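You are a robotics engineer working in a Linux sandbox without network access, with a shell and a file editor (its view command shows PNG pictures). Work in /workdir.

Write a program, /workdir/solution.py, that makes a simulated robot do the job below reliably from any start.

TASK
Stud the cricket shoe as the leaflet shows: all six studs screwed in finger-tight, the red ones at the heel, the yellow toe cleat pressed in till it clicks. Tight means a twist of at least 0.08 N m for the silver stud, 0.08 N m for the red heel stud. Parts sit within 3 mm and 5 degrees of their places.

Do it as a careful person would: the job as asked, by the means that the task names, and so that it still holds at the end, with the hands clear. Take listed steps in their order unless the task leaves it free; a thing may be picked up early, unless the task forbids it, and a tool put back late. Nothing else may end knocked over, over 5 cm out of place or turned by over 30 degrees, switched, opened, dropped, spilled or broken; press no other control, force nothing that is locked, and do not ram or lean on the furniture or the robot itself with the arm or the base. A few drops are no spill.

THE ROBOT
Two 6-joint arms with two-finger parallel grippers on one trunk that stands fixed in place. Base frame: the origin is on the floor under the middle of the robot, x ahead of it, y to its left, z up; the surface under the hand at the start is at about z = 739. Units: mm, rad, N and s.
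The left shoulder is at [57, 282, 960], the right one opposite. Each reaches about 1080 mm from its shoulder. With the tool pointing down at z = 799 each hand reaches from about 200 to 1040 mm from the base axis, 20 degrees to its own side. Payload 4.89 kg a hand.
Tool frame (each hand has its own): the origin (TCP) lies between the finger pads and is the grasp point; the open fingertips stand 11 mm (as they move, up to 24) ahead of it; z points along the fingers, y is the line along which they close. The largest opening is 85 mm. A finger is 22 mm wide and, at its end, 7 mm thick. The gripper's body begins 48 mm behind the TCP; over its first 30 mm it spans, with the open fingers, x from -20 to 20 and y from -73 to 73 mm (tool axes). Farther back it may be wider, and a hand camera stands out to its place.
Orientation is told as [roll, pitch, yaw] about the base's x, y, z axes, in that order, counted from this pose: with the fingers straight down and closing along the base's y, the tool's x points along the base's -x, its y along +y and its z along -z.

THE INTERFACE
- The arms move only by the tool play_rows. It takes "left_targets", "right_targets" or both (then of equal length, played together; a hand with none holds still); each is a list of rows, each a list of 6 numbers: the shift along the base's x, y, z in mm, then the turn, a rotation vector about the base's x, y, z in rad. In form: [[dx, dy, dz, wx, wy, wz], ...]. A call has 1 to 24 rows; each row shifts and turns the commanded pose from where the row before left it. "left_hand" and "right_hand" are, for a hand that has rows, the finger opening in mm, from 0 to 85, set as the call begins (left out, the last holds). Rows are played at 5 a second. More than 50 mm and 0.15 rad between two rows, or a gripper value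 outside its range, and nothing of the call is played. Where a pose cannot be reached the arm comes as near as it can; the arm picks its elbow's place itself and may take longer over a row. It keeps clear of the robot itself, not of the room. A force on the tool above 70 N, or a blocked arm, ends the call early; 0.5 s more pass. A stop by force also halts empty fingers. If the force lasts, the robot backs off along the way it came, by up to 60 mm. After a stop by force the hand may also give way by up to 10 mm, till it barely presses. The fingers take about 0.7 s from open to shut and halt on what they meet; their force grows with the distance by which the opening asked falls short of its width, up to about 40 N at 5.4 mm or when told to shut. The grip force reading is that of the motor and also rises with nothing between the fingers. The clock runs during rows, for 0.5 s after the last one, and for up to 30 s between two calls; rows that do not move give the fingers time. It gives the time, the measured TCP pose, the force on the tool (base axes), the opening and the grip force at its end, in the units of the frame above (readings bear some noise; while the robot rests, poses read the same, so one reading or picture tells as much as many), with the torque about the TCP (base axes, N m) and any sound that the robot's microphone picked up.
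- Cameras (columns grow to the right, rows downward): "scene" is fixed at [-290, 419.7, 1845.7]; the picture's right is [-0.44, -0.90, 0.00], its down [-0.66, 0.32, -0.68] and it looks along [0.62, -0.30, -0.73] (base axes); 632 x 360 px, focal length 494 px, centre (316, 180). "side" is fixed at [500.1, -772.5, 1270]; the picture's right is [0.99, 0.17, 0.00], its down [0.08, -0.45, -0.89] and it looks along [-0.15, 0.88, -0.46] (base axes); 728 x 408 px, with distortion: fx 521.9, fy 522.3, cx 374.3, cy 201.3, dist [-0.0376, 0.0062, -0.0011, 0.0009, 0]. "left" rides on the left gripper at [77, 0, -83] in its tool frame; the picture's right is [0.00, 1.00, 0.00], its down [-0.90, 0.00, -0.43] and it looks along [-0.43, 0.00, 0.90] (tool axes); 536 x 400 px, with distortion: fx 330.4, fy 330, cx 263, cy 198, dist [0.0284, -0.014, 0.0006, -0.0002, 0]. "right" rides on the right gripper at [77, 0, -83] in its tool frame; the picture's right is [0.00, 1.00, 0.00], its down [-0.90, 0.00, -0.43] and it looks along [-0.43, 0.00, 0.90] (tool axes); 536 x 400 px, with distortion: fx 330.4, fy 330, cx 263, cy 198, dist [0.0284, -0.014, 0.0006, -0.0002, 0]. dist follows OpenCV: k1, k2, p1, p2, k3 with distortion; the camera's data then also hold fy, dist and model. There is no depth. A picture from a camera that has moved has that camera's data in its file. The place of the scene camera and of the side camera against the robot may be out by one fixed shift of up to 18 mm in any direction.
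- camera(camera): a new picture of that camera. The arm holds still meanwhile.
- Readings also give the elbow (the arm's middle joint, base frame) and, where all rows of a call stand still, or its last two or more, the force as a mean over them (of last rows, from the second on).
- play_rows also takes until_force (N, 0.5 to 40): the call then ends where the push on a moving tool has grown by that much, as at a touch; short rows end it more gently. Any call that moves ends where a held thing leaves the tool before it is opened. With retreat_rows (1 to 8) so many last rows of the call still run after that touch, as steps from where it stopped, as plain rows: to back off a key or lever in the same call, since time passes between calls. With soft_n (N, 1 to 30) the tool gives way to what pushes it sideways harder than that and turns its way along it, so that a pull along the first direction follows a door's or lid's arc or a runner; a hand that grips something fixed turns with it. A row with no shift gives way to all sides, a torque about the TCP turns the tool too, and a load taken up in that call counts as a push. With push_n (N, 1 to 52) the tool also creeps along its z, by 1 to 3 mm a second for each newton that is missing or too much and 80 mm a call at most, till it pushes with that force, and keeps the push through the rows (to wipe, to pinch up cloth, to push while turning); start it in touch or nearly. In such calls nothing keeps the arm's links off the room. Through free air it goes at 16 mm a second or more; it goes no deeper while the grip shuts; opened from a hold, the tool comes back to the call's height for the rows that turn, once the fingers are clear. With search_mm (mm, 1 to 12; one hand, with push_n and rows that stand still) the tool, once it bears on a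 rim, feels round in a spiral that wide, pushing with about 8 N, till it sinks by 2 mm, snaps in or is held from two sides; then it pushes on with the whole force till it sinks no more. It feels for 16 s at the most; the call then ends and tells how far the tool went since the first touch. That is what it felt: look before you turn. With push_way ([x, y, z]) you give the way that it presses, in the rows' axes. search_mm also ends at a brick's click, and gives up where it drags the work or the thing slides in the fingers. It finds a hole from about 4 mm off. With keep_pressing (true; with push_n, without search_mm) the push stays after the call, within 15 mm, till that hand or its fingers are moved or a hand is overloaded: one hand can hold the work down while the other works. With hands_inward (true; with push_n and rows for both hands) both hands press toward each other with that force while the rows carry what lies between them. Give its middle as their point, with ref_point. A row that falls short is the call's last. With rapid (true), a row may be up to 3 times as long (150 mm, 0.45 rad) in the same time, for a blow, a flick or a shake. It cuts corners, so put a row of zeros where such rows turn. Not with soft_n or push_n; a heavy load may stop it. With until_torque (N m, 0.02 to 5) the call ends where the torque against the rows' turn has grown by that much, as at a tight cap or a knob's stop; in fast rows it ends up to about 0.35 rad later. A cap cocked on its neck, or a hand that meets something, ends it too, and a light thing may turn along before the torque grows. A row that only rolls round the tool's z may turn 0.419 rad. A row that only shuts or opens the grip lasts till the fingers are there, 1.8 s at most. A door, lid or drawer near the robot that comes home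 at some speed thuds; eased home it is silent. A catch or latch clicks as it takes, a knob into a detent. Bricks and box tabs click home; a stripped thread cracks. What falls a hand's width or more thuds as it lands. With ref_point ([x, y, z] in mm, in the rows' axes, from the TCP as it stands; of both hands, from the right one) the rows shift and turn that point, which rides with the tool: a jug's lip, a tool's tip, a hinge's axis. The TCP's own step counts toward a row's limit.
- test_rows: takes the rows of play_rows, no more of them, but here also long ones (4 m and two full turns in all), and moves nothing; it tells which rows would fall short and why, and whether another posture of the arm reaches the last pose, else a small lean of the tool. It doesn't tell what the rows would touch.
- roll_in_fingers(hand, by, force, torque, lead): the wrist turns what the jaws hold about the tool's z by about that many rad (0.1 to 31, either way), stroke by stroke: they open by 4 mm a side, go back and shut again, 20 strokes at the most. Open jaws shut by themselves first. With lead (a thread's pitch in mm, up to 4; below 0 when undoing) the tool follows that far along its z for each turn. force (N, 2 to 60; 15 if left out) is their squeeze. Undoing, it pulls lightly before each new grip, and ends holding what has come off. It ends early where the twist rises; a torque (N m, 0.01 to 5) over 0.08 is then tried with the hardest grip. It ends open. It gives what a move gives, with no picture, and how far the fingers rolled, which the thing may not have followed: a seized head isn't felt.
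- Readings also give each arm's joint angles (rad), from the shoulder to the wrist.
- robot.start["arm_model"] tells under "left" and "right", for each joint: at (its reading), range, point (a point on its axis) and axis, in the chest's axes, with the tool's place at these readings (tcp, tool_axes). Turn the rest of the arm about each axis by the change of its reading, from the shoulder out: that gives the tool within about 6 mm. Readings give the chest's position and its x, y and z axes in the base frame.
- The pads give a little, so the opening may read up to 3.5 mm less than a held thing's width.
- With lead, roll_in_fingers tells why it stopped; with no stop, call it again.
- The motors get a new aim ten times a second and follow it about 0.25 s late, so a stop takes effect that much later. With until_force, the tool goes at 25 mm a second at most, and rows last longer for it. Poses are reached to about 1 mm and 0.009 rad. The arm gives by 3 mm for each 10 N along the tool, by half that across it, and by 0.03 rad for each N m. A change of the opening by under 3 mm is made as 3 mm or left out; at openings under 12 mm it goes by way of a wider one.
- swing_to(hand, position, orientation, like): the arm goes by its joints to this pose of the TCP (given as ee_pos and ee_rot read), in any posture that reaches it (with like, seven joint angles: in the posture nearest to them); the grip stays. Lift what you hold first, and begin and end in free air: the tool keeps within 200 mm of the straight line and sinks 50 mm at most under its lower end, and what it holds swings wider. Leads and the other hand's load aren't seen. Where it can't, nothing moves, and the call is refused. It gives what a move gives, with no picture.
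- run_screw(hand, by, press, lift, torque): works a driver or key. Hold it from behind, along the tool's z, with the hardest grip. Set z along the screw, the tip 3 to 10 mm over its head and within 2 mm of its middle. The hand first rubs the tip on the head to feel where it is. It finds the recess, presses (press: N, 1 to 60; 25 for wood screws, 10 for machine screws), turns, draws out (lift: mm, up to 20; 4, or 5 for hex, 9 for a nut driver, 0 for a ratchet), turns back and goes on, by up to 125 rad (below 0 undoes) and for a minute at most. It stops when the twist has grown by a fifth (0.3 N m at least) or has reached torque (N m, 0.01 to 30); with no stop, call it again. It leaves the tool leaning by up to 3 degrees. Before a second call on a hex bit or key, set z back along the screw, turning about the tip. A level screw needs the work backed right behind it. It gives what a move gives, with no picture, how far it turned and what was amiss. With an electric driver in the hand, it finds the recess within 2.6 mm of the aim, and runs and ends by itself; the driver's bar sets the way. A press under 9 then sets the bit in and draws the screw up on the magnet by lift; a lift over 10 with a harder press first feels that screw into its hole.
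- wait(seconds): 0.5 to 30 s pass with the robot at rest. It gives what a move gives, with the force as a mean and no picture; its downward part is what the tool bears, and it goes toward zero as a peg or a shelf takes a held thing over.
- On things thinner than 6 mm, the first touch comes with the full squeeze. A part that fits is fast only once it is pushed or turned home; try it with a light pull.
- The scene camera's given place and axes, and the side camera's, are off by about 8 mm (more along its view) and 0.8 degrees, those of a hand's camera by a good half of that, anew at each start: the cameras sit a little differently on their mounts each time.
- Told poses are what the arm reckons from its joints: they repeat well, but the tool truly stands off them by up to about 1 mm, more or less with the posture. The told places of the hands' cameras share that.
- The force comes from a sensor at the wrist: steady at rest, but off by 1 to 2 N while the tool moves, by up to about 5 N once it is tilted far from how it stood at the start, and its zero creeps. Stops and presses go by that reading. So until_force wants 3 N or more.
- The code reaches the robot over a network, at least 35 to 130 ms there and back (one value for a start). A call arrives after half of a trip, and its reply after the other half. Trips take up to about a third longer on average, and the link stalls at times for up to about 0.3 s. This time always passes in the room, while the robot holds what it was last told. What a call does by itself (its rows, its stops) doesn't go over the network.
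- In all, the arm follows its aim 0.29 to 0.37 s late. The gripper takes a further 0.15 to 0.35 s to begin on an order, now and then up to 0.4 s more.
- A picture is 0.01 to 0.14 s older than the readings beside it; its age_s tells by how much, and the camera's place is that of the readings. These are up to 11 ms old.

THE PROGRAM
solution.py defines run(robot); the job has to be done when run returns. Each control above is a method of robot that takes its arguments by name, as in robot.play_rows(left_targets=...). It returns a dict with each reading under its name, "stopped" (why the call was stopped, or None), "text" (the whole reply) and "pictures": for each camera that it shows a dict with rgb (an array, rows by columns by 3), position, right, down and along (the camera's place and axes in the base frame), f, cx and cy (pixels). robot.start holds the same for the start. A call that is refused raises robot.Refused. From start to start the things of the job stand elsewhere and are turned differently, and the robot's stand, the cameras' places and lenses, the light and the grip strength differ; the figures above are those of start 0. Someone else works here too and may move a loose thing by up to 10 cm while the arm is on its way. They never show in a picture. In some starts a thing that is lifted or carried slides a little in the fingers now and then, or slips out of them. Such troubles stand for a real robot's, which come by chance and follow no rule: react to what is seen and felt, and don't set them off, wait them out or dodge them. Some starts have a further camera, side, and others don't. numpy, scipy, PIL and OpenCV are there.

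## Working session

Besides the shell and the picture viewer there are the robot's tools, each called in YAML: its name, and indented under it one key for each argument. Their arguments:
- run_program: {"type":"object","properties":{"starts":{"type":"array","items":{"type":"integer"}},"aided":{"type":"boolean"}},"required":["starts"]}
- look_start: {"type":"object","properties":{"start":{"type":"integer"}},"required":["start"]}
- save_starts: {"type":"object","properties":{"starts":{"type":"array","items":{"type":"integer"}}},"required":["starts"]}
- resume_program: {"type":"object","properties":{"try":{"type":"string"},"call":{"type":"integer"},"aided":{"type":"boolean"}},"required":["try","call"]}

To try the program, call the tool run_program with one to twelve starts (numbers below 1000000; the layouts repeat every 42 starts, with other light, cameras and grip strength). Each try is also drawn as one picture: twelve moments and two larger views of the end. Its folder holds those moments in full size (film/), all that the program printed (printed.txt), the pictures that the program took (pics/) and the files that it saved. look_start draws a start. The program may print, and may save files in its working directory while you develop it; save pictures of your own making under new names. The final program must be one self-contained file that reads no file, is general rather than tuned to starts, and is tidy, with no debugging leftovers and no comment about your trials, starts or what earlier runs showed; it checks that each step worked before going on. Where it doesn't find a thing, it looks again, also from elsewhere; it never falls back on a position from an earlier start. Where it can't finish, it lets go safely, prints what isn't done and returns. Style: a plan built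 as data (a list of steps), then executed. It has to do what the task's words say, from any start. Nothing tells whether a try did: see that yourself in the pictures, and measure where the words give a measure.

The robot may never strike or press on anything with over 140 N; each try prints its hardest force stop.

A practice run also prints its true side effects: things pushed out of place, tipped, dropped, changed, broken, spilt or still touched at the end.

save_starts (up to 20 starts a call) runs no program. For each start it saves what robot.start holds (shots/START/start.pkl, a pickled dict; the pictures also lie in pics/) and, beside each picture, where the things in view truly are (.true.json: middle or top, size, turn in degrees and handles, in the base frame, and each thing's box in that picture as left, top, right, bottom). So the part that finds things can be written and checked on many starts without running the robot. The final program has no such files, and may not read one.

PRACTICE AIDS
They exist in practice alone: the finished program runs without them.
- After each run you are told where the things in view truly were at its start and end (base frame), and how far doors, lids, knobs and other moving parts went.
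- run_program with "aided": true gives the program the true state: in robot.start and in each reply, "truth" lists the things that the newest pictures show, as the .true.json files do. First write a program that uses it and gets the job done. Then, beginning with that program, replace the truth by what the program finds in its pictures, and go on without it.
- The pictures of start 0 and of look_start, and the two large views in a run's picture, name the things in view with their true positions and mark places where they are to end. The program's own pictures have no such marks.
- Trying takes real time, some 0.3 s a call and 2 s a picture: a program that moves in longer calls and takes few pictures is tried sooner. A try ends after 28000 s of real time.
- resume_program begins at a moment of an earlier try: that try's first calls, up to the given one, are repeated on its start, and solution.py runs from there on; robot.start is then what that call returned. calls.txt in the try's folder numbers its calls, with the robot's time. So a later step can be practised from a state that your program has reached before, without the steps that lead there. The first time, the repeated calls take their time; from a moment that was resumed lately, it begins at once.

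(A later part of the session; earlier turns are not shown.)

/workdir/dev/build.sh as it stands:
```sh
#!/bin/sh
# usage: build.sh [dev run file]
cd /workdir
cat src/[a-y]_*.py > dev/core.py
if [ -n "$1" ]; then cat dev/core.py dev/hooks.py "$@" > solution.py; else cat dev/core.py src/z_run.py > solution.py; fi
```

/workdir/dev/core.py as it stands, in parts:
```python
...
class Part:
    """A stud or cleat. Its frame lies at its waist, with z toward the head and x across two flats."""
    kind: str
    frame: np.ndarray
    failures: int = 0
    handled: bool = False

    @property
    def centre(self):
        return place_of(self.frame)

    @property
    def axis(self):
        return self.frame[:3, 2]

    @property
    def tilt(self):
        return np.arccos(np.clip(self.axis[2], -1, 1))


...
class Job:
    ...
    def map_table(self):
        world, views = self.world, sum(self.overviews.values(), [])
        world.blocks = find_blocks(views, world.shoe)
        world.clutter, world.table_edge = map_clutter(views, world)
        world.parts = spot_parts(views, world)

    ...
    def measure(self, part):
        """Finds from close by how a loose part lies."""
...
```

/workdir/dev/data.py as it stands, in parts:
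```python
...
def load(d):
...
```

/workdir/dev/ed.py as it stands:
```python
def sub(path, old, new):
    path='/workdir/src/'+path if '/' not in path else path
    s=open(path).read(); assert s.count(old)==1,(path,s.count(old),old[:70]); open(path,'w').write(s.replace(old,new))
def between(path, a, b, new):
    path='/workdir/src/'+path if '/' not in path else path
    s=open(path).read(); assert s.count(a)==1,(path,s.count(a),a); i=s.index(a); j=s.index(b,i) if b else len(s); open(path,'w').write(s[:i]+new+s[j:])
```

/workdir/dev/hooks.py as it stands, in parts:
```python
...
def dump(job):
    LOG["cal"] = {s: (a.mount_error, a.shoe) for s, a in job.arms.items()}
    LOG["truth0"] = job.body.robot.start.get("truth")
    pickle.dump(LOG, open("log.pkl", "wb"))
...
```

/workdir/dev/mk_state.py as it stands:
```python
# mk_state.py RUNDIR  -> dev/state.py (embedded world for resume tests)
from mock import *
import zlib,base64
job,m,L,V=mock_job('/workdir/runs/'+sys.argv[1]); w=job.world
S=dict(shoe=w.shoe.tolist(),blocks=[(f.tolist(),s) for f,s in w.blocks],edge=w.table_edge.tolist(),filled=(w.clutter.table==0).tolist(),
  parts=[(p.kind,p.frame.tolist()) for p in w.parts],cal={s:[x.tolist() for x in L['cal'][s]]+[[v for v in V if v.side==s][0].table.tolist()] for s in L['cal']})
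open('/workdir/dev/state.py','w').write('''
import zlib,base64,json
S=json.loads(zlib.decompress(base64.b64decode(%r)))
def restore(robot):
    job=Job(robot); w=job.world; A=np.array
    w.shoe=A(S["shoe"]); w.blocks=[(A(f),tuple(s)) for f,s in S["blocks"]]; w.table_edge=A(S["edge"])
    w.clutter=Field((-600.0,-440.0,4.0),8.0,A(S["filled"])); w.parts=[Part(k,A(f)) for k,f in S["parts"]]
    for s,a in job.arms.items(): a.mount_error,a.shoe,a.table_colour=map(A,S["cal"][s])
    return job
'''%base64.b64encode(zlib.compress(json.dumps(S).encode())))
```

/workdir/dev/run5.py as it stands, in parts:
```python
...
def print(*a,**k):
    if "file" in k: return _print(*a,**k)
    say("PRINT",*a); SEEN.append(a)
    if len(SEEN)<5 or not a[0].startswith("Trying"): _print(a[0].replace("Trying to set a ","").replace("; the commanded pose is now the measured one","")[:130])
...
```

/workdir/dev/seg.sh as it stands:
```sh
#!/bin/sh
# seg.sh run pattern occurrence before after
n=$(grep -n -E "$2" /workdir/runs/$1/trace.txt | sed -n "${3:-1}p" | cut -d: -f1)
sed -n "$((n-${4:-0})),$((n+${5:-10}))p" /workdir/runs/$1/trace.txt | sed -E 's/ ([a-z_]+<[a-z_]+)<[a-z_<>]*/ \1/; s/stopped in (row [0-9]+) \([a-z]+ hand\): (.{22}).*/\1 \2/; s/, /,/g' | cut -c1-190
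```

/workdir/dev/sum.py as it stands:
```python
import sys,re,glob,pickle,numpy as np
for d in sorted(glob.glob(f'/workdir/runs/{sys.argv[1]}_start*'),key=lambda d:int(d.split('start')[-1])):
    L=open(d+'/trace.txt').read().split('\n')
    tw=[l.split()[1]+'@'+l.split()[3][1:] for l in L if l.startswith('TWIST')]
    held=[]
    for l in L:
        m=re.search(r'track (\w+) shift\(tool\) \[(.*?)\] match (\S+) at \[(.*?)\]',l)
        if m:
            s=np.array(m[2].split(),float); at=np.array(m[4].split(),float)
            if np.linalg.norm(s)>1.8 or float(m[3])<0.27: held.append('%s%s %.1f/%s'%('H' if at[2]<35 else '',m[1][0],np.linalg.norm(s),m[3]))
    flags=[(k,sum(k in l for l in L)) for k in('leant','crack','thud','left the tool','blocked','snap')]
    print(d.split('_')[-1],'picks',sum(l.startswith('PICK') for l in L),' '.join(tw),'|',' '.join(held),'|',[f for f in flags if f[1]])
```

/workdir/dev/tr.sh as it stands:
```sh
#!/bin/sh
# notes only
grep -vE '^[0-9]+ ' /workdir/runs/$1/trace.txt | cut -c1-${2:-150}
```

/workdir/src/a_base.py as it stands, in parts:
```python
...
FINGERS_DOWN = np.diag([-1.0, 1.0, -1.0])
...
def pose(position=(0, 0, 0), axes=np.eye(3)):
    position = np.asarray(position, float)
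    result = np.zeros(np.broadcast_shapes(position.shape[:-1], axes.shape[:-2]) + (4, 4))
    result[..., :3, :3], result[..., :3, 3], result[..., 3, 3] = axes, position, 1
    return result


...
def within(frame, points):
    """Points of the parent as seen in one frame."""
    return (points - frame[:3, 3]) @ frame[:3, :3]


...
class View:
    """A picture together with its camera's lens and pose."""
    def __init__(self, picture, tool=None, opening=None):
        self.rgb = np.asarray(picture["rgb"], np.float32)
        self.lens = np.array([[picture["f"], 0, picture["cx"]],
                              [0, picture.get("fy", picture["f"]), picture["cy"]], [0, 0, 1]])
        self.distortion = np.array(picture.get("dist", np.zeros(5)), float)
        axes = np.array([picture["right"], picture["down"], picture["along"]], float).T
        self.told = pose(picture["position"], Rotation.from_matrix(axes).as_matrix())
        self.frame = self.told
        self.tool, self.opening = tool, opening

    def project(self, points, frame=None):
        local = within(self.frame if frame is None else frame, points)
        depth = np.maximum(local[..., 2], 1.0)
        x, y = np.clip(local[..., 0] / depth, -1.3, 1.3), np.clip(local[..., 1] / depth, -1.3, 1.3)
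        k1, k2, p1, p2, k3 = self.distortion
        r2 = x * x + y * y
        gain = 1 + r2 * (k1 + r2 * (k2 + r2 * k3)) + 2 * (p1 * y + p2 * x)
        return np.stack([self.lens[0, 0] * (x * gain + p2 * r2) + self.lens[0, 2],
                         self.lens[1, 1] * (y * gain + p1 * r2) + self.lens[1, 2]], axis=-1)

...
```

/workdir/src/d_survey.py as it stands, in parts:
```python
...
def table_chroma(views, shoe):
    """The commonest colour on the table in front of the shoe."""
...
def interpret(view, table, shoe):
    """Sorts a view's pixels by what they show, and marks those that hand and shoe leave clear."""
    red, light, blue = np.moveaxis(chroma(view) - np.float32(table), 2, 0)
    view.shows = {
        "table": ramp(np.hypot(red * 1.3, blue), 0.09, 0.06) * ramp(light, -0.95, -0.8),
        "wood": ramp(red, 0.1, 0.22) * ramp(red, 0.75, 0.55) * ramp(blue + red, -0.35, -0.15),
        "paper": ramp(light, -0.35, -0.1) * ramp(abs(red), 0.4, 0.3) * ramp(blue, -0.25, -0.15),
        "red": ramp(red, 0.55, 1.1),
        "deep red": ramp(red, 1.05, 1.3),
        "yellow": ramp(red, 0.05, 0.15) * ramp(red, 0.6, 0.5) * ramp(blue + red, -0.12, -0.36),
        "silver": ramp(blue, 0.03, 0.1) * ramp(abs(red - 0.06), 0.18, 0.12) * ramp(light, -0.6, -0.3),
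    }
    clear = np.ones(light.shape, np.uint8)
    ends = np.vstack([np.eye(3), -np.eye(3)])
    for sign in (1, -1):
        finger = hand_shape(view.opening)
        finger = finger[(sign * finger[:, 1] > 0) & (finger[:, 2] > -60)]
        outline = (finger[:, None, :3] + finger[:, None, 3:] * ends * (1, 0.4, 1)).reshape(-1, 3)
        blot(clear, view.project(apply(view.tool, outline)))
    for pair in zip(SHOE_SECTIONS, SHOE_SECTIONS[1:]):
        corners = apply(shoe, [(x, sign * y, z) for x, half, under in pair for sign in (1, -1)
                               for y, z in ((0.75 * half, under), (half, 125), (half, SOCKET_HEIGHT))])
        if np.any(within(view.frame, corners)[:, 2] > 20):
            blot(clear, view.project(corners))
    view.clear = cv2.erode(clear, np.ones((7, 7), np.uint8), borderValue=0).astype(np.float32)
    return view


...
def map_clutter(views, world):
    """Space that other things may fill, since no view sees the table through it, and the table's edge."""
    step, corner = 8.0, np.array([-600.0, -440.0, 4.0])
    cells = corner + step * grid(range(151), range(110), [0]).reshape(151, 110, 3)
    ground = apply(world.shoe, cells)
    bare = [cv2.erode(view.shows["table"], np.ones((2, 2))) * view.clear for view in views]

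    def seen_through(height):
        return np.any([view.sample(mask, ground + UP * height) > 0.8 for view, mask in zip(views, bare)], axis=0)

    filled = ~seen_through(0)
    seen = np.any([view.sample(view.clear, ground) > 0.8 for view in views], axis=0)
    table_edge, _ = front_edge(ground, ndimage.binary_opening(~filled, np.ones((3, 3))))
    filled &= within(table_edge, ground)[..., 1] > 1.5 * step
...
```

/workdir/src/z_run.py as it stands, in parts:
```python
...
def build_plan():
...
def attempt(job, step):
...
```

run_program:
  starts: [18,20,21,22,23,24,26,27,28,29]
  aided: true

```text
start 18: the program ran to its end; ended at 1555 s after 738 calls; force stops 0; side effects: none; picture: runs/028_start18/film.png
truly, at the start (base frame, mm): silver stud middle [598.0, 116.0, 752.0], turned 124.0 degrees; silver stud middle [518.0, -11.0, 750.0], turned 84.0 degrees; silver stud middle [443.0, -122.0, 752.0], turned 107.0 degrees; silver stud middle [458.0, -268.0, 752.0], turned 59.0 degrees; red heel stud middle [484.0, 143.0, 750.0], turned 4.0 degrees; red heel stud middle [563.0, -162.0, 750.0], turned 102.0 degrees; yellow toe cleat middle [497.0, 0.0, 749.0], turned 60.0 degrees; orange nozzle middle [605.0, 291.0, 786.0], turned -98.0 degrees; orange nozzle middle [658.0, 360.0, 786.0], turned -98.0 degrees; long air duct middle [784.0, 341.0, 802.0], turned -93.0 degrees; short air duct middle [776.0, 271.0, 775.0], turned -93.0 degrees; long stud block middle [501.0, -130.0, 751.0], turned -97.0 degrees; black riser middle [561.0, -339.0, 763.0], turned -92.0 degrees; filter hood middle [577.0, 475.0, 752.0], turned -96.0 degrees; short stud block middle [558.0, 73.0, 751.0], turned -100.0 degrees; orange clamp knob middle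 [470.0, -339.0, 750.0], turned -96.0 degrees
truly, at the end (base frame, mm): silver stud middle [635.0, -101.0, 918.0], turned -154.0 degrees; silver stud middle [639.0, -53.0, 918.0], turned 150.0 degrees; silver stud middle [689.0, -107.0, 918.0], turned -150.0 degrees; silver stud middle [699.0, -60.0, 918.0], turned -87.0 degrees; red heel stud middle [704.0, 58.0, 921.0], turned -21.0 degrees; red heel stud middle [659.0, 63.0, 921.0], turned -80.0 degrees; yellow toe cleat middle [656.0, -146.0, 918.0], turned -87.0 degrees; flat tread brush middle [466.0, -469.0, 762.0], turned -98.0 degrees
silver stud in the near front socket: the silver part is not seen in front of the fingers.
red stud in the far heel socket: the right hand was stopped: stopped in row 6 (right hand): the held thing left the tool.
red stud in the far heel socket: no red part is where one was seen.
The shoe is studded.

start 20: the program ran to its end; ended at 1477 s after 748 calls; force stops 0; side effects: none; picture: runs/028_start20/film.png
truly, at the start (base frame, mm): silver stud middle [625.0, 153.0, 745.0], turned -140.0 degrees; silver stud middle [590.0, -88.0, 745.0], turned -111.0 degrees; silver stud middle [602.0, -125.0, 745.0], turned -19.0 degrees; silver stud middle [621.0, -287.0, 745.0], turned -176.0 degrees; red heel stud middle [607.0, 97.0, 743.0], turned -27.0 degrees; red heel stud middle [707.0, -162.0, 743.0], turned 100.0 degrees; yellow toe cleat middle [741.0, 54.0, 743.0], turned -70.0 degrees; long stud block middle [672.0, -156.0, 745.0], turned -92.0 degrees; orange nozzle middle [732.0, 262.0, 780.0], turned -94.0 degrees
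truly, at the end (base frame, mm): silver stud middle [844.0, -128.0, 912.0], turned -171.0 degrees; silver stud middle [790.0, -126.0, 912.0], turned 133.0 degrees; silver stud middle [790.0, -78.0, 912.0], turned -165.0 degrees; silver stud middle [851.0, -80.0, 912.0], turned 75.0 degrees; red heel stud middle [848.0, 37.0, 914.0], turned -79.0 degrees; red heel stud middle [802.0, 39.0, 914.0], turned -29.0 degrees; yellow toe cleat middle [815.0, -170.0, 911.0], turned 63.0 degrees
silver stud in the far front socket: the right hand was stopped: stopped in row 14 (right hand): the held thing left the tool.
The shoe is studded.

start 21: the program ran to its end; ended at 1356 s after 676 calls; force stops 0; side effects: none; picture: runs/028_start21/film.png
truly, at the start (base frame, mm): silver stud middle [675.0, 180.0, 748.0], turned 124.0 degrees; silver stud middle [630.0, -58.0, 749.0], turned 118.0 degrees; silver stud middle [579.0, -133.0, 749.0], turned 138.0 degrees; silver stud middle [576.0, -248.0, 749.0], turned -9.0 degrees; red heel stud middle [610.0, 59.0, 747.0], turned -166.0 degrees; red heel stud middle [620.0, -160.0, 747.0], turned 64.0 degrees; yellow toe cleat middle [630.0, -18.0, 747.0], turned 54.0 degrees; long stud block middle [661.0, -173.0, 748.0], turned -94.0 degrees
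truly, at the end (base frame, mm): silver stud middle [782.0, -99.0, 916.0], turned 136.0 degrees; silver stud middle [781.0, -147.0, 916.0], turned 10.0 degrees; silver stud middle [834.0, -152.0, 916.0], turned -50.0 degrees; silver stud middle [843.0, -104.0, 916.0], turned -168.0 degrees; red heel stud middle [844.0, 13.0, 918.0], turned -117.0 degrees; red heel stud middle [798.0, 17.0, 918.0], turned -89.0 degrees; yellow toe cleat middle [803.0, -192.0, 915.0], turned -125.0 degrees
The shoe is studded.

start 22: the program ran to its end; ended at 1424 s after 705 calls; force stops 0; side effects: none; picture: runs/028_start22/film.png
truly, at the start (base frame, mm): silver stud middle [358.0, 114.0, 742.0], turned 19.0 degrees; silver stud middle [360.0, -28.0, 742.0], turned 136.0 degrees; silver stud middle [482.0, -128.0, 742.0], turned 21.0 degrees; silver stud middle [448.0, -224.0, 742.0], turned 5.0 degrees; red heel stud middle [347.0, 47.0, 740.0], turned -125.0 degrees; red heel stud middle [334.0, -135.0, 740.0], turned 148.0 degrees; yellow toe cleat middle [495.0, 15.0, 740.0], turned 140.0 degrees; orange nozzle middle [477.0, 247.0, 776.0], turned -96.0 degrees; orange nozzle middle [527.0, 319.0, 776.0], turned -96.0 degrees; long air duct middle [654.0, 305.0, 793.0], turned -91.0 degrees; black riser middle [460.0, -383.0, 754.0], turned -90.0 degrees; long stud block middle [404.0, -169.0, 741.0], turned -94.0 degrees; stud leaflet middle [791.0, -188.0, 865.0], turned -88.0 degrees; short air duct middle [649.0, 235.0, 765.0], turned -91.0 degrees
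truly, at the end (base frame, mm): silver stud middle [525.0, -94.0, 908.0], turned -97.0 degrees; silver stud middle [586.0, -99.0, 908.0], turned -155.0 degrees; silver stud middle [578.0, -146.0, 908.0], turned 23.0 degrees; silver stud middle [524.0, -142.0, 908.0], turned 139.0 degrees; red heel stud middle [540.0, 22.0, 911.0], turned -88.0 degrees; red heel stud middle [586.0, 19.0, 911.0], turned -25.0 degrees; yellow toe cleat middle [547.0, -187.0, 908.0], turned 144.0 degrees; charcoal filter middle [450.0, 550.0, 757.0], turned -90.0 degrees; flat tread brush middle [370.0, -517.0, 752.0], turned -96.0 degrees
silver stud in the far ball socket: the left hand was stopped: stopped in row 19 (left hand): the held thing left the tool.
yellow cleat in the toe socket: the fingers missed the yellow part.
yellow cleat in the toe socket: the left hand was stopped: stopped in row 4 (left hand): the held thing left the tool.
The shoe is studded.

start 23: the program ran to its end; ended at 1409 s after 673 calls; force stops 0; side effects: none; picture: runs/028_start23/film.png
truly, at the start (base frame, mm): silver stud middle [305.0, 189.0, 744.0], turned 45.0 degrees; silver stud middle [327.0, -27.0, 743.0], turned -76.0 degrees; silver stud middle [385.0, -78.0, 757.0], turned -100.0 degrees; silver stud middle [304.0, -211.0, 744.0], turned -83.0 degrees; red heel stud middle [286.0, 132.0, 742.0], turned -98.0 degrees; red heel stud middle [310.0, -136.0, 742.0], turned -97.0 degrees; yellow toe cleat middle [429.0, 89.0, 742.0], turned -1.0 degrees; orange nozzle middle [416.0, 295.0, 779.0], turned -93.0 degrees; orange nozzle middle [463.0, 369.0, 779.0], turned -93.0 degrees; long air duct middle [589.0, 360.0, 795.0], turned -88.0 degrees; short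 air duct middle [588.0, 290.0, 768.0], turned -88.0 degrees; long stud block middle [381.0, -100.0, 744.0], turned -100.0 degrees; stud leaflet middle [727.0, -37.0, 867.0], turned -103.0 degrees; filter hood middle [372.0, 475.0, 745.0], turned -91.0 degrees; boot warmer base middle [538.0, 532.0, 763.0], turned -91.0 degrees
truly, at the end (base frame, mm): silver stud middle [535.0, -93.0, 911.0], turned -157.0 degrees; silver stud middle [480.0, -44.0, 911.0], turned 85.0 degrees; silver stud middle [481.0, -92.0, 911.0], turned -40.0 degrees; silver stud middle [541.0, -46.0, 911.0], turned 86.0 degrees; red heel stud middle [536.0, 72.0, 913.0], turned -25.0 degrees; red heel stud middle [490.0, 73.0, 913.0], turned -145.0 degrees; yellow toe cleat middle [506.0, -136.0, 910.0], turned 151.0 degrees; orange nozzle middle [463.0, 369.0, 779.0], turned -93.0 degrees; flat tread brush middle [345.0, -474.0, 755.0], turned -93.0 degrees
red stud in the near heel socket: the red part is not seen in front of the fingers.
red stud in the near heel socket: no red part is where one was seen.
The shoe is studded.

start 24: the program ran to its end; ended at 1597 s after 766 calls; force stops 0; side effects: none; picture: runs/028_start24/film.png
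truly, at the start (base frame, mm): silver stud middle [378.0, 175.0, 744.0], turned -69.0 degrees; silver stud middle [282.0, -91.0, 744.0], turned 133.0 degrees; silver stud middle [313.0, -166.0, 744.0], turned 48.0 degrees; silver stud middle [294.0, -256.0, 744.0], turned 62.0 degrees; red heel stud middle [432.0, 64.0, 742.0], turned 128.0 degrees; red heel stud middle [434.0, -175.0, 742.0], turned 24.0 degrees; yellow toe cleat middle [327.0, -5.0, 742.0], turned -1.0 degrees; stud leaflet middle [705.0, -86.0, 867.0], turned -87.0 degrees; long air duct middle [550.0, 343.0, 795.0], turned -84.0 degrees; short air duct middle [554.0, 273.0, 767.0], turned -84.0 degrees; orange nozzle middle [382.0, 265.0, 778.0], turned -89.0 degrees; orange nozzle middle [423.0, 342.0, 778.0], turned -89.0 degrees; dark side brush middle [562.0, -392.0, 750.0], turned -87.0 degrees; black riser middle [440.0, -363.0, 756.0], turned -83.0 degrees; long stud block middle [360.0, -157.0, 743.0], turned -87.0 degrees
truly, at the end (base frame, mm): silver stud middle [471.0, -68.0, 911.0], turned 83.0 degrees; silver stud middle [532.0, -65.0, 911.0], turned -35.0 degrees; silver stud middle [475.0, -116.0, 911.0], turned -160.0 degrees; silver stud middle [529.0, -114.0, 911.0], turned 23.0 degrees; red heel stud middle [472.0, 49.0, 913.0], turned 33.0 degrees; red heel stud middle [518.0, 51.0, 913.0], turned 155.0 degrees; yellow toe cleat middle [503.0, -158.0, 910.0], turned -111.0 degrees; flat tread brush middle [367.0, -507.0, 754.0], turned -89.0 degrees; boot warmer base middle [487.0, 510.0, 762.0], turned -87.0 degrees
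silver stud in the near front socket: the left hand was stopped: stopped in row 6 (left hand): the held thing left the tool.
red stud in the near heel socket: the left hand was stopped: stopped in row 6 (left hand): the held thing left the tool.
The shoe is studded.

start 26: the program ran to its end; ended at 1254 s after 579 calls; force stops 0; side effects: none; picture: runs/028_start26/film.png
truly, at the start (base frame, mm): silver stud middle [564.0, 173.0, 745.0], turned -179.0 degrees; silver stud middle [667.0, -30.0, 745.0], turned -124.0 degrees; silver stud middle [664.0, -157.0, 744.0], turned 70.0 degrees; silver stud middle [552.0, -192.0, 745.0], turned 128.0 degrees; red heel stud middle [585.0, 116.0, 743.0], turned -101.0 degrees; red heel stud middle [561.0, -157.0, 743.0], turned 169.0 degrees; yellow toe cleat middle [580.0, 85.0, 743.0], turned 120.0 degrees; long stud block middle [627.0, -143.0, 744.0], turned -108.0 degrees; orange nozzle middle [700.0, 282.0, 779.0], turned -98.0 degrees; orange clamp knob middle [566.0, -347.0, 744.0], turned -96.0 degrees; black riser middle [656.0, -347.0, 757.0], turned -92.0 degrees; short stud block middle [636.0, 98.0, 744.0], turned -96.0 degrees
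truly, at the end (base frame, mm): silver stud middle [794.0, -68.0, 912.0], turned 77.0 degrees; silver stud middle [784.0, -115.0, 912.0], turned 15.0 degrees; silver stud middle [730.0, -109.0, 912.0], turned 149.0 degrees; silver stud middle [734.0, -61.0, 912.0], turned -28.0 degrees; red heel stud middle [754.0, 54.0, 914.0], turned -78.0 degrees; red heel stud middle [799.0, 49.0, 914.0], turned -139.0 degrees; yellow toe cleat middle [751.0, -155.0, 911.0], turned 179.0 degrees
The shoe is studded.

start 27: the program ran to its end; ended at 2064 s after 987 calls; force stops 0; side effects: none; picture: runs/028_start27/film.png
truly, at the start (base frame, mm): silver stud middle [447.0, 134.0, 740.0], turned -1.0 degrees; silver stud middle [434.0, -29.0, 739.0], turned 111.0 degrees; silver stud middle [330.0, -126.0, 739.0], turned 102.0 degrees; silver stud middle [389.0, -287.0, 740.0], turned 118.0 degrees; red heel stud middle [377.0, 30.0, 738.0], turned -41.0 degrees; red heel stud middle [467.0, -166.0, 738.0], turned -173.0 degrees; yellow toe cleat middle [384.0, -24.0, 738.0], turned 77.0 degrees; orange nozzle middle [428.0, 280.0, 774.0], turned -88.0 degrees; long air duct middle [594.0, 363.0, 791.0], turned -83.0 degrees; orange nozzle middle [467.0, 359.0, 774.0], turned -88.0 degrees; short air duct middle [600.0, 293.0, 763.0], turned -83.0 degrees; short stud block middle [352.0, 87.0, 739.0], turned -106.0 degrees; stud leaflet middle [763.0, 6.0, 863.0], turned -85.0 degrees
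truly, at the end (base frame, mm): silver stud middle [587.0, -46.0, 907.0], turned -150.0 degrees; silver stud middle [526.0, -51.0, 907.0], turned 25.0 degrees; silver stud middle [586.0, -94.0, 907.0], turned -95.0 degrees; silver stud middle [532.0, -98.0, 907.0], turned 22.0 degrees; red heel stud middle [570.0, 70.0, 909.0], turned -82.0 degrees; red heel stud middle [524.0, 67.0, 909.0], turned -146.0 degrees; yellow toe cleat middle [561.0, -139.0, 906.0], turned 24.0 degrees
silver stud in the near ball socket: no silver part is where one was seen.
silver stud in the near front socket: the right hand was stopped: stopped in row 13 (right hand): the held thing left the tool.
red stud in the far heel socket: the left hand was stopped: stopped in row 4 (left hand): the held thing left the tool.
red stud in the far heel socket: the right hand was stopped: stopped in row 4 (right hand): the held thing left the tool.
The shoe is studded.

start 28: the program ran to its end; ended at 1376 s after 700 calls; force stops 0; side effects: none; picture: runs/028_start28/film.png
truly, at the start (base frame, mm): silver stud middle [522.0, 144.0, 746.0], turned 86.0 degrees; silver stud middle [508.0, -84.0, 746.0], turned 174.0 degrees; silver stud middle [485.0, -137.0, 746.0], turned -74.0 degrees; silver stud middle [511.0, -285.0, 746.0], turned 116.0 degrees; red heel stud middle [623.0, 62.0, 744.0], turned 127.0 degrees; red heel stud middle [607.0, -246.0, 744.0], turned -141.0 degrees; yellow toe cleat middle [490.0, 24.0, 743.0], turned 104.0 degrees; orange nozzle middle [638.0, 271.0, 780.0], turned -95.0 degrees; orange nozzle middle [687.0, 343.0, 780.0], turned -95.0 degrees; short stud block middle [521.0, 68.0, 745.0], turned -87.0 degrees; long stud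 block middle [602.0, -157.0, 745.0], turned -66.0 degrees; orange clamp knob middle [538.0, -365.0, 744.0], turned -93.0 degrees; black riser middle [629.0, -360.0, 757.0], turned -89.0 degrees; filter hood middle [600.0, 453.0, 746.0], turned -93.0 degrees; long air duct middle [813.0, 331.0, 796.0], turned -90.0 degrees; short air duct middle [809.0, 261.0, 769.0], turned -90.0 degrees
truly, at the end (base frame, mm): silver stud middle [690.0, -118.0, 912.0], turned -93.0 degrees; silver stud middle [690.0, -70.0, 912.0], turned -27.0 degrees; silver stud middle [743.0, -121.0, 912.0], turned 30.0 degrees; silver stud middle [751.0, -73.0, 912.0], turned -28.0 degrees; red heel stud middle [750.0, 44.0, 915.0], turned 180.0 degrees; red heel stud middle [704.0, 46.0, 915.0], turned -20.0 degrees; yellow toe cleat middle [713.0, -162.0, 912.0], turned 92.0 degrees
The shoe is studded.

start 29: the program did not end by itself; ended at 984 s after 488 calls; force stops 0; side effects: none; picture: runs/028_start29/film.png
truly, at the start (base frame, mm): silver stud middle [283.0, 287.0, 747.0], turned 31.0 degrees; silver stud middle [300.0, 110.0, 747.0], turned 55.0 degrees; silver stud middle [292.0, -5.0, 747.0], turned -31.0 degrees; silver stud middle [303.0, -104.0, 747.0], turned -78.0 degrees; red heel stud middle [302.0, 214.0, 745.0], turned 7.0 degrees; red heel stud middle [421.0, -59.0, 745.0], turned 68.0 degrees; yellow toe cleat middle [270.0, 156.0, 745.0], turned 173.0 degrees; boot warmer leaflet middle [742.0, 621.0, 870.0], turned -88.0 degrees; long air duct middle [550.0, 443.0, 798.0], turned -85.0 degrees; boot warmer base middle [488.0, 611.0, 765.0], turned -88.0 degrees; orange nozzle middle [423.0, 444.0, 781.0], turned -90.0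 degrees; short air duct middle [553.0, 373.0, 770.0], turned -85.0 degrees; long stud block middle [355.0, -55.0, 746.0], turned -88.0 degrees; charcoal filter middle [321.0, 664.0, 762.0], turned -84.0 degrees; filter hood middle [326.0, 544.0, 748.0], turned -88.0 degrees; orange nozzle middle [381.0, 367.0, 781.0], turned -90.0 degrees
truly, at the end (base frame, mm): silver stud middle [528.0, 35.0, 913.0], turned 67.0 degrees; silver stud middle [467.0, 33.0, 913.0], turned -30.0 degrees; silver stud middle [525.0, -13.0, 913.0], turned 91.0 degrees; silver stud middle [488.0, 74.0, 757.0], turned -56.0 degrees; red heel stud middle [302.0, 214.0, 745.0], turned 7.0 degrees; red heel stud middle [421.0, -59.0, 745.0], turned 68.0 degrees; yellow toe cleat middle [270.0, 156.0, 745.0], turned 173.0 degrees; long stud block middle [355.0, -55.0, 746.0], turned -88.0 degrees; black riser middle [434.0, -262.0, 759.0], turned -84.0 degrees; stud leaflet middle [763.0, -21.0, 870.0], turned -90.0 degrees; short stud block middle [346.0, 175.0, 746.0], turned -88.0 degrees; dark side brush middle [555.0, -292.0, 753.0], turned -88.0 degrees; orange clamp knob middle [345.0, -276.0, 746.0], turned -88.0 degrees
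silver stud in the near ball socket: the left hand was stopped: stopped in row 19 (left hand): the held thing left the tool.
silver stud in the near front socket: no loose silver part is to be seen.
silver stud in the near front socket: no loose silver part is to be seen.
silver stud in the near front socket: no loose silver part is to be seen.
```

```bash
cd /workdir && python dev/sum.py 028; grep -c "mend_hold" runs/028_*/trace.txt | tr '\n' ' '
```

```text
start18 picks 18 0.36@7.77 0.09@7.59 0.28@7.77 0.31@7.77 0.11@7.63 0.24@7.78 0.09@7.61 0.23@7.77 0.33@7.76 | Hs 2.1/0.38 s 0.8/0.13 s 0.7/0.13 | [('left the tool', 2), ('snap', 1)]
start20 picks 17 0.27@7.77 0.25@7.79 0.08@7.57 0.2@7.76 0.31@7.78 0.1@7.58 0.32@7.76 0.28@7.79 0.05@7.62 0.22@7.74 | s 0.3/0.21 r 0.6/0.21 | [('thud', 1), ('left the tool', 2), ('snap', 1)]
start21 picks 13 0.29@7.77 0.38@7.76 0.06@7.62 0.21@7.72 0.32@7.75 0.35@7.76 0.4@7.75 0.21@7.78 | Hs 1.8/0.38 Hr 2.1/0.18 Hr 2.5/0.40 | [('snap', 1)]
start22 picks 18 0.31@7.77 0.3@7.76 0.26@7.75 0.29@7.78 0.23@7.76 0.26@7.77 | s 0.3/0.26 Hs 3.5/0.25 Hy 0.7/0.23 | [('left the tool', 4), ('snap', 1)]
start23 picks 17 0.21@7.78 0.33@7.8 0.29@7.75 0.29@7.76 0.28@7.76 0.28@7.76 0.22@7.75 | s 2.6/0.39 r 2.8/0.58 r 2.0/0.03 y 2.0/0.63 | [('snap', 1)]
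start24 picks 17 0.23@7.76 0.08@7.58 0.09@7.69 0.2@7.75 0.27@7.79 0.09@7.58 0.23@7.76 0.26@7.77 0.31@7.77 0.24@7.76 | Hs 2.0/0.17 r 2.0/0.54 Hr 2.6/0.20 | [('left the tool', 4), ('snap', 1)]
start26 picks 12 0.25@7.78 0.12@7.63 0.27@7.78 0.25@7.78 0.23@7.79 0.2@7.79 0.35@7.82 0.27@7.77 |  | [('snap', 1)]
start27 picks 24 0.32@7.77 0.06@7.6 0.29@7.76 0.07@7.6 0.31@7.76 0.3@7.78 0.36@7.76 0.27@7.79 | Hr 2.3/0.40 Hr 3.3/0.18 | [('left the tool', 8), ('snap', 1)]
start28 picks 13 0.24@7.78 0.25@7.77 0.24@7.77 0.27@7.78 0.21@7.77 0.23@7.77 | Hs 2.9/0.36 Hr 2.1/0.40 | [('snap', 1)]
start29 picks 4 0.2@8.19 0.34@7.75 0.37@7.77 |  | [('thud', 1), ('left the tool', 2)]
runs/028_start18/trace.txt:4 runs/028_start20/trace.txt:0 runs/028_start21/trace.txt:6 runs/028_start22/trace.txt:0 runs/028_start23/trace.txt:2 runs/028_start24/trace.txt:0 runs/028_start26/trace.txt:0 runs/028_start27/trace.txt:4 runs/028_start28/trace.txt:4 runs/028_start29/trace.txt:2 
```

```bash
cd /workdir && ls runs/028_start29; tail -3 runs/028_start29/printed.txt; tail -4 runs/028_start29/calls.txt; for d in runs/028_*; do echo -n "$(grep -c camera $d/trace.txt) "; done; echo; sh dev/seg.sh 028_start29 "left the tool" 1 4 3;  sh dev/tr.sh 028_start29 | tail -12; tail -3 runs/028_start29/trace.txt | cut -c1-200; free -m; df -h /workdir | tail -1
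```

```text
calls.txt
film
film.png
pics
printed.txt
solution.py
trace.txt
silver stud in the near front socket: no loose silver part is to be seen.
silver stud in the near front socket: no loose silver part is to be seen.
silver stud in the near front socket: no loose silver part is to be seen.
485 979.6 s play_rows
486 979.7 s camera
487 984.1 s play_rows
488 984.2 s camera
127 120 87 124 109 133 82 213 87 136 
177 381.4 l glide<come_down 4 [303.3,-104.5,779.3] [0.0,0.002,0.19] F [0.2,-0.1,1.2] Tz 0.02 w 27.5 0.0
178 384.6 l glide<come_down 12 [303.3,-104.4,771.1] [0.0,0.002,0.19] F [0.5,0.3,0.5] Tz 0.02 w 27.5 0.1
179 386.1 l grip<take 1 [303.3,-104.4,771.1] [0.0,0.002,0.19] F [0.6,0.4,0.2] Tz 0.02 w 14.8 41.6
180 388.1 l withdraw<take 6 [303.1,-104.1,813.9] [0.0,0.002,0.19] F [0.2,0.6,0.8] Tz -0.01 w 14.8 41.8
181 393.4 l travel<offer 21 [436.2,62.8,1024.6] [0.005,-0.002,2.185] F [1.2,0.7,-0.5] Tz 0.01 w 0.0 34.2 heard: thud row 19 the held thing left th
PRINT Trying to set a silver stud in the near ball socket: the left hand was stopped: row 19 the held thing left th
===== near ball 393.4
182 394.7 l grip<free_hand 1 [436.2,62.4,1024.4] [0.005,-0.002,2.184] F [0.1,1.0,0.1] Tz 0.02 w 24.8 0.1
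FOUND []
PRINT Trying to set a silver stud in the near front socket: no loose silver part is to be seen.
===== near front 851.9
SEARCH from [-475.33  -64.74  351.77]
FOUND []
PRINT Trying to set a silver stud in the near front socket: no loose silver part is to be seen.
===== near front 910.7
SEARCH from [  19.06 -177.14  327.37]
FOUND []
PRINT Trying to set a silver stud in the near front socket: no loose silver part is to be seen.
===== near front 971.8
SEARCH from [-475.04  -65.15  351.27]
485 979.6 l travel<search<_s 13 [518.7, 47.7, 1089.5] [-0.04, 0.274, -0.014] F [0.0, 1.0, 1.4] Tz 0.05 w 85.2 0.0
486 camera left view 135
487 984.1 l travel<search<_s 18 [465.9, -46.9, 1069.7] [-0.174, 0.583, -2.171] F [-1.1, -0.4, -1.9] Tz -0.13 w 85.2 0.1
               total        used        free      shared  buff/cache   available
Mem:            3984         364        3384          13         467        3620
Swap:              0           0           0
/dev/vda        252G  6.9G   75G   9% /
```

View /workdir/runs/028_start29/film.png

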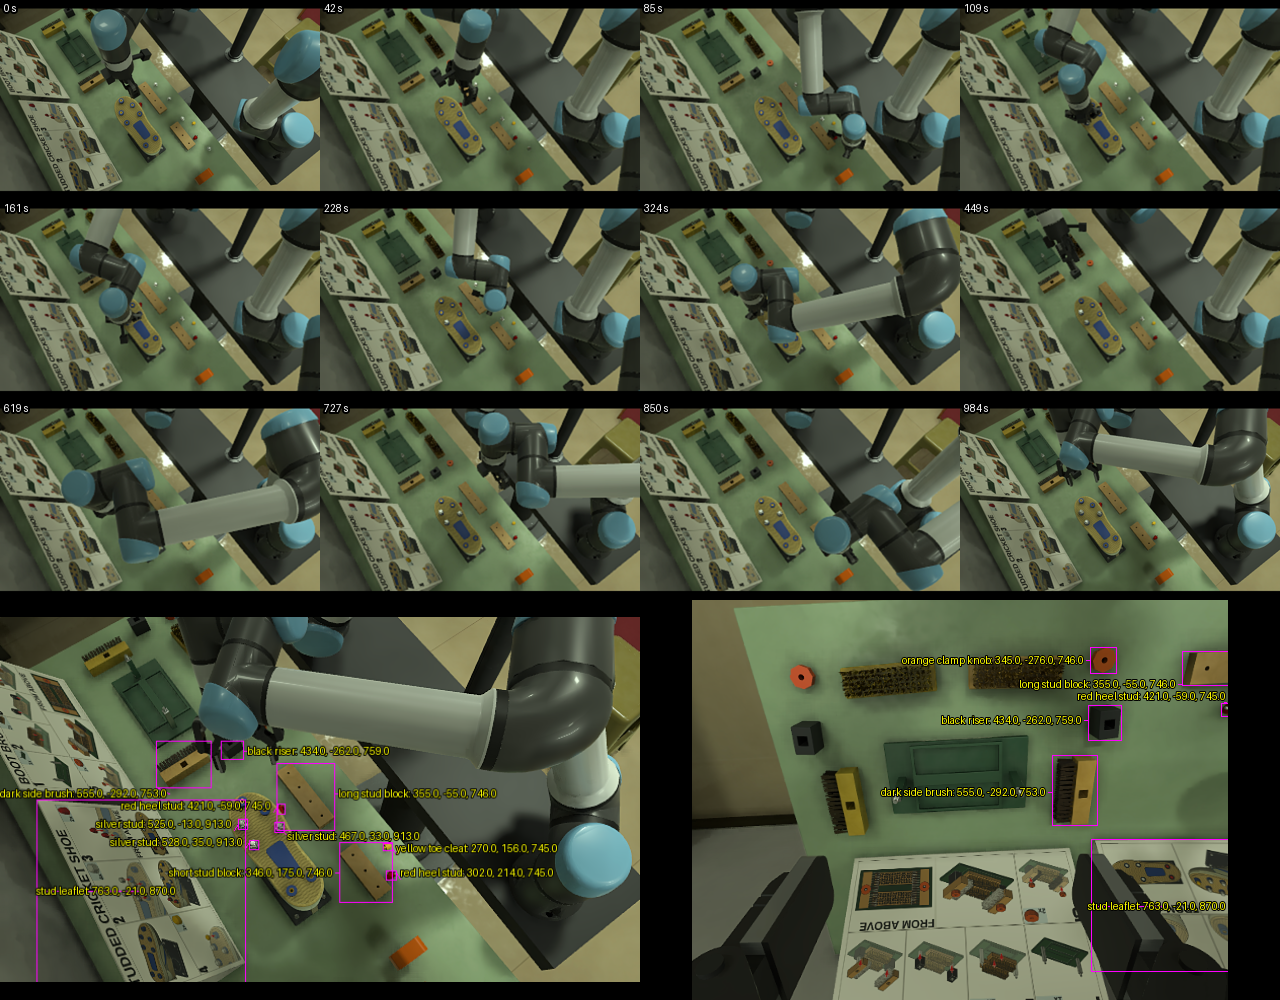

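```bash
cd /workdir; for d in runs/02[1248]_*; do grep -E "SEARCH|FOUND" $d/trace.txt | paste - - | grep -v "FOUND \[\]" | sed -E "s/SEARCH from//; s/\.[0-9]*//g; s/ +/ /g; s/^/${d#runs/}/" | head -5 | cut -c1-150; done; cat src/c_shoe.py; grep -n "rgb" src/[d-h]*.py
```

```text
024_start13 [-195 -119 71]	FOUND [('red', [-222, -130, 10])]
024_start13 [ 124 -144 91]	FOUND [('red', [136, -94, 10])]
024_start14 [ -48 -177 89]	FOUND [('silver', [-86, -186, 10])]
024_start18 [-175 -127 76]	FOUND [('silver', [-240, -118, 10])]
024_start6 [ -70 -166 89]	FOUND [('yellow', [-144, -154, 26])]
024_start6 [ -26 -137 68]	FOUND [('yellow', [-26, -166, 10])]
028_start18 [-177 -151 94]	FOUND [('red', [-158, -192, 10])]
028_start20 [ 15 -41 239]	FOUND [('silver', [96, -32, 10])]
028_start22 [-148 -100 192]	FOUND [('silver', [-162, -36, 10])]
028_start24 [ 98 -191 118]	FOUND [('silver', [126, -182, 10])]
028_start24 [-234 -93 116]	FOUND [('red', [-240, -90, 10])]
028_start27 [ 11 -33 244]	FOUND [('silver', [164, -236, 10])]
028_start27 [ 190 -107 58]	FOUND [('silver', [246, -120, 10]), ('silver', [-116, -8, 19])]
028_start27 [ 165 -104 61]	FOUND [('red', [100, -84, 10])]
028_start27 [ 125 -126 65]	FOUND [('red', [160, -84, 10])]
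028_start27 [ 123 -120 58]	FOUND [('red', [188, -122, 10])]
028_start29 [-475 -65 351]	


# ---------------------------------------------------------------- finding the shoe

def socket_mouth(shoe, socket):
    return apply(shoe, [(*SOCKETS[socket], SOCKET_HEIGHT)])[0]


def blueness(view):
    rgb = cv2.GaussianBlur(view.rgb, (0, 0), 0.7)
    return rgb[..., 2] - rgb[..., :2].max(axis=2), rgb.sum(axis=2) + 20


def spot_shoe(view):
    """The shoe's rough frame from the pattern of blue patches on its sole, or None."""
    blue, brightness = blueness(view)
    model = np.array([complex(*xy) for xy in (*SOCKETS.values(), SHANK_PATCH)])
    first, second = np.array([(a, b) for a, b in combinations(range(len(model)), 2)
                              if abs(model[a] - model[b]) > 80]).T
    best_score, best = 5.5, None
    for threshold in (0.03, 0.06, 0.1):
        mask = ndimage.binary_fill_holes(ndimage.binary_opening(blue > threshold * brightness))
        _, _, stats, middles = cv2.connectedComponentsWithStats(mask.astype(np.uint8))
        largest = 1 + np.argsort(-stats[1:, cv2.CC_STAT_AREA])[:30]
        if len(largest) < 6:
            continue
        spots = view.on_level(middles[largest], ROUGH_TABLE_Z + SOCKET_HEIGHT - 4) @ (1, 1j, 0)
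        for one, other in permutations(spots, 2):
            scales = (one - other) / (model[first] - model[second])
            for k in np.flatnonzero(np.abs(np.abs(scales) - 1) < 0.08):
                origin = one - scales[k] * model[first[k]]
                misses = np.abs((origin + scales[k] * model)[:, None] - spots).min(axis=1)
                score = np.exp(-(misses / 7) ** 2).sum()
                if score > best_score:
                    best_score = score
                    best = yawed((origin.real, origin.imag, ROUGH_TABLE_Z), np.angle(scales[k]))
    return best


def socket_pixel(view, guess, search):
    """The pixel of the middle of an empty socket that lies within `search` mm of a guess."""
    step = 0.25
    points = guess + square(search + 10, step)
    red, _, blue = np.moveaxis(cv2.GaussianBlur(view.sample(view.rgb, points), (0, 0), 1.5), 2, 0)
    tint = (blue - red) / (blue + red + 20)
    radius = np.hypot(*np.ogrid[-40:41, -40:41]) * step
    ring = np.select([radius < 4.7, radius < 10.5], [-2.0, 1.0]).astype(np.float32)
    row, column = np.unravel_index(cv2.matchTemplate(tint, ring, cv2.TM_CCOEFF).argmax(), np.subtract(tint.shape, 80))
    tint, points = (a[row:row + 81, column:column + 81] for a in (tint, points))
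    rim, hole = tint[(radius > 6.8) & (radius < 7.6)], tint[radius < 3.5]
    contrast = np.median(rim) - np.median(hole)
    if contrast < 0.15 or np.percentile(rim, 2) - np.percentile(hole, 50) < 0.6 * contrast:
        return None
    weight = np.clip((np.median(rim) - tint) / contrast - 0.25, 0, 0.4) * (radius < 7.2)
    return view.project(np.tensordot(weight, points, 2) / weight.sum())


def finger_edge(views, ends):
    """A pixel on an edge of the open fingers, and the direction across that edge."""
    a, b = views[0].project(apply(views[0].tool, ends))
    across, offsets = unit(b - a)[::-1] * (1, -1), np.linspace(-5, 5, 41)
    pixels = np.float32(np.linspace(a, b, 9)[:, None] + np.outer(offsets, across))
    profile = np.mean([cv2.remap(view.rgb, pixels, None, cv2.INTER_LINEAR) for view in views], axis=(0, 1, 3))
    slope = np.abs(np.gradient(profile))
    return (a + b) / 2 + across * np.average(offsets, weights=np.maximum(slope - 0.4 * slope.max(), 1e-6)), across


def calibrate(views, shoe):
    """The camera's error on its mount and the shoe's frame, from views of the sockets and fingers."""
    def adopt(x):
        mount = pose(x[:3], turn(x[3:6]))
        for view in views:
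            view.frame = view.told @ mount
        return mount, shoe @ yawed(x[6:9], x[9])

    def misses(x):
        sockets = apply(adopt(x)[1], SOCKET_POINTS)
        fingers = views[0].project(apply(views[0].tool, FINGER_EDGES.mean(axis=1)))
        return np.r_[np.ravel([view.project(sockets[k]) - pixel for view, k, pixel in seen]),
                     [3 * (expected - pixel) @ across for expected, (pixel, across) in zip(fingers, edges)]]

    x, edges = np.zeros(10), []
    for search in (20, 3, 2):
        sockets = apply(adopt(x)[1], SOCKET_POINTS)
        seen = [(view, k, socket_pixel(view, socket, search)) for view in views for k, socket in enumerate(sockets)]
        seen = [sighting for sighting in seen if sighting[2] is not None]
        if len(seen) < 3 * len(views):
            raise Trouble("too few sockets are seen")
        x = least_squares(lambda x: np.r_[misses(x), x[:3] * 0.05, x[3:6] * 40], x,
                          loss="soft_l1", f_scale=0.4, x_scale="jac").x
        adopt(x)
        edges = [finger_edge(views, ends) for ends in FINGER_EDGES]
    if np.median(np.abs(misses(x))) > 0.6:
        raise Trouble("the views of the sockets do not agree")
    return adopt(x)
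src/d_survey.py:11:    logs = np.log(cv2.GaussianBlur(view.rgb, (0, 0), 0.8) + 5)
src/e_pose.py:53:    planes = cv2.GaussianBlur(np.log(view.rgb + 25), (0, 0), 0.6)
```

```bash
cd /workdir && python - <<'EOF'
import sys; sys.path.insert(0,'dev')
from ed import *
sub('a_base.py','''        self.rgb = np.asarray(picture["rgb"], np.float32)
''','''        self.raw = np.asarray(picture["rgb"], np.uint8)
''')
sub('a_base.py','''    def project(self, points, frame=None):
        local = within(self.frame if frame is None else frame, points)''','''    @property
    def rgb(self):
        return np.float32(self.raw)

    def project(self, points):
        local = within(self.frame, points)''')
sub('d_survey.py','    view.shows = {\n','    shows = {\n')
sub('d_survey.py','''    }
    clear = np.ones''','''    }
    view.shows = {name: np.float16(mask) for name, mask in shows.items()}
    clear = np.ones''')
sub('d_survey.py',", borderValue=0).astype(np.float32)",", borderValue=0)")
sub('d_survey.py','''cv2.erode(view.shows["table"], np''','''cv2.erode(np.float32(view.shows["table"]), np''')
EOF
grep -n "project(.*,.*frame" src/*.py | grep -v "apply(" ; cat > dev/run8.py <<'EOF'

def run(robot):
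    import resource
    job=Job(robot)
    for step in build_plan()[:4]: attempt(job,step); print(resource.getrusage(0).ru_maxrss//1024)
    job.measure(job.world.parts[0]); print(resource.getrusage(0).ru_maxrss//1024)
    dump(job)
EOF
cat > dev/state.py <<'EOF'

def restore(robot,d):
    L=pickle.load(open("/workdir/runs/"+d+"/log.pkl","rb")); job=Job(robot)
    for s,a in job.arms.items():
        a.mount_error,a.shoe=L["cal"][s]; job.world.shoe=a.shoe; V=[]
        for v in L["views"][1:15]:
            if v["side"]==s:
                r=v["readings"]; w=View(v["picture"],pose(r[s+'_ee_pos'],Rotation.from_euler('xyz',r[s+'_ee_rot']).as_matrix()@FINGERS_DOWN),r[s+"_gripper_width"])
                w.frame=w.told@a.mount_error; V.append(w)
        a.table_colour=table_chroma(V,a.shoe); job.overviews[a]=[interpret(v,a.table_colour,a.shoe) for v in V]
    job.map_table(); return job
EOF
rm dev/mk_state.py; sh dev/build.sh src/z_run.py dev/run5.py dev/run8.py
```

```text
(no output)
```

run_program:
  starts: [29]
  aided: true

```text
start 29: the program crashed; ended at 8 s after 3 calls; force stops 0; side effects: none; picture: runs/029_start29/film.png
truly, at the start (base frame, mm): silver stud middle [283.0, 287.0, 747.0], turned 31.0 degrees; silver stud middle [300.0, 110.0, 747.0], turned 55.0 degrees; silver stud middle [292.0, -5.0, 747.0], turned -31.0 degrees; silver stud middle [303.0, -104.0, 747.0], turned -78.0 degrees; red heel stud middle [302.0, 214.0, 745.0], turned 7.0 degrees; red heel stud middle [421.0, -59.0, 745.0], turned 68.0 degrees; yellow toe cleat middle [270.0, 156.0, 745.0], turned 173.0 degrees; boot warmer leaflet middle [742.0, 621.0, 870.0], turned -88.0 degrees; long air duct middle [550.0, 443.0, 798.0], turned -85.0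 degrees; boot warmer base middle [488.0, 611.0, 765.0], turned -88.0 degrees; orange nozzle middle [423.0, 444.0, 781.0], turned -90.0 degrees; short air duct middle [553.0, 373.0, 770.0], turned -85.0 degrees; long stud block middle [355.0, -55.0, 746.0], turned -88.0 degrees; charcoal filter middle [321.0, 664.0, 762.0], turned -84.0 degrees; filter hood middle [326.0, 544.0, 748.0], turned -88.0 degrees; orange nozzle middle [381.0, 367.0, 781.0], turned -90.0 degrees
truly, at the end (base frame, mm): silver stud middle [283.0, 287.0, 747.0], turned 31.0 degrees; silver stud middle [300.0, 110.0, 747.0], turned 55.0 degrees; silver stud middle [292.0, -5.0, 747.0], turned -31.0 degrees; silver stud middle [303.0, -104.0, 747.0], turned -78.0 degrees; red heel stud middle [302.0, 214.0, 745.0], turned 7.0 degrees; red heel stud middle [421.0, -59.0, 745.0], turned 68.0 degrees; yellow toe cleat middle [270.0, 156.0, 745.0], turned 173.0 degrees; stud leaflet middle [763.0, -21.0, 870.0], turned -90.0 degrees
Traceback (most recent call last):
  File "solution.py", line 1876, in run
    for step in build_plan()[:4]: attempt(job,step); print(resource.getrusage(0).ru_maxrss//1024)
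                                                     ~~~~~^^^^^^^^^^^^^^^^^^^^^^^^^^^^^^^^^^^^^^^
  File "solution.py", line 1856, in print
    if len(SEEN)<5 or not a[0].startswith("Trying"): _print(a[0].replace("Trying to set a ","").replace("; the commanded pose is now the measured one","")[:130])
                                                            ^^^^^^^^^^^^
AttributeError: 'int' object has no attribute 'replace'
```

```bash
cd /workdir && sed -i 's/print(resource/_print(resource/' dev/run8.py && sh dev/build.sh src/z_run.py dev/run5.py dev/run8.py
```

```text
(no output)
```

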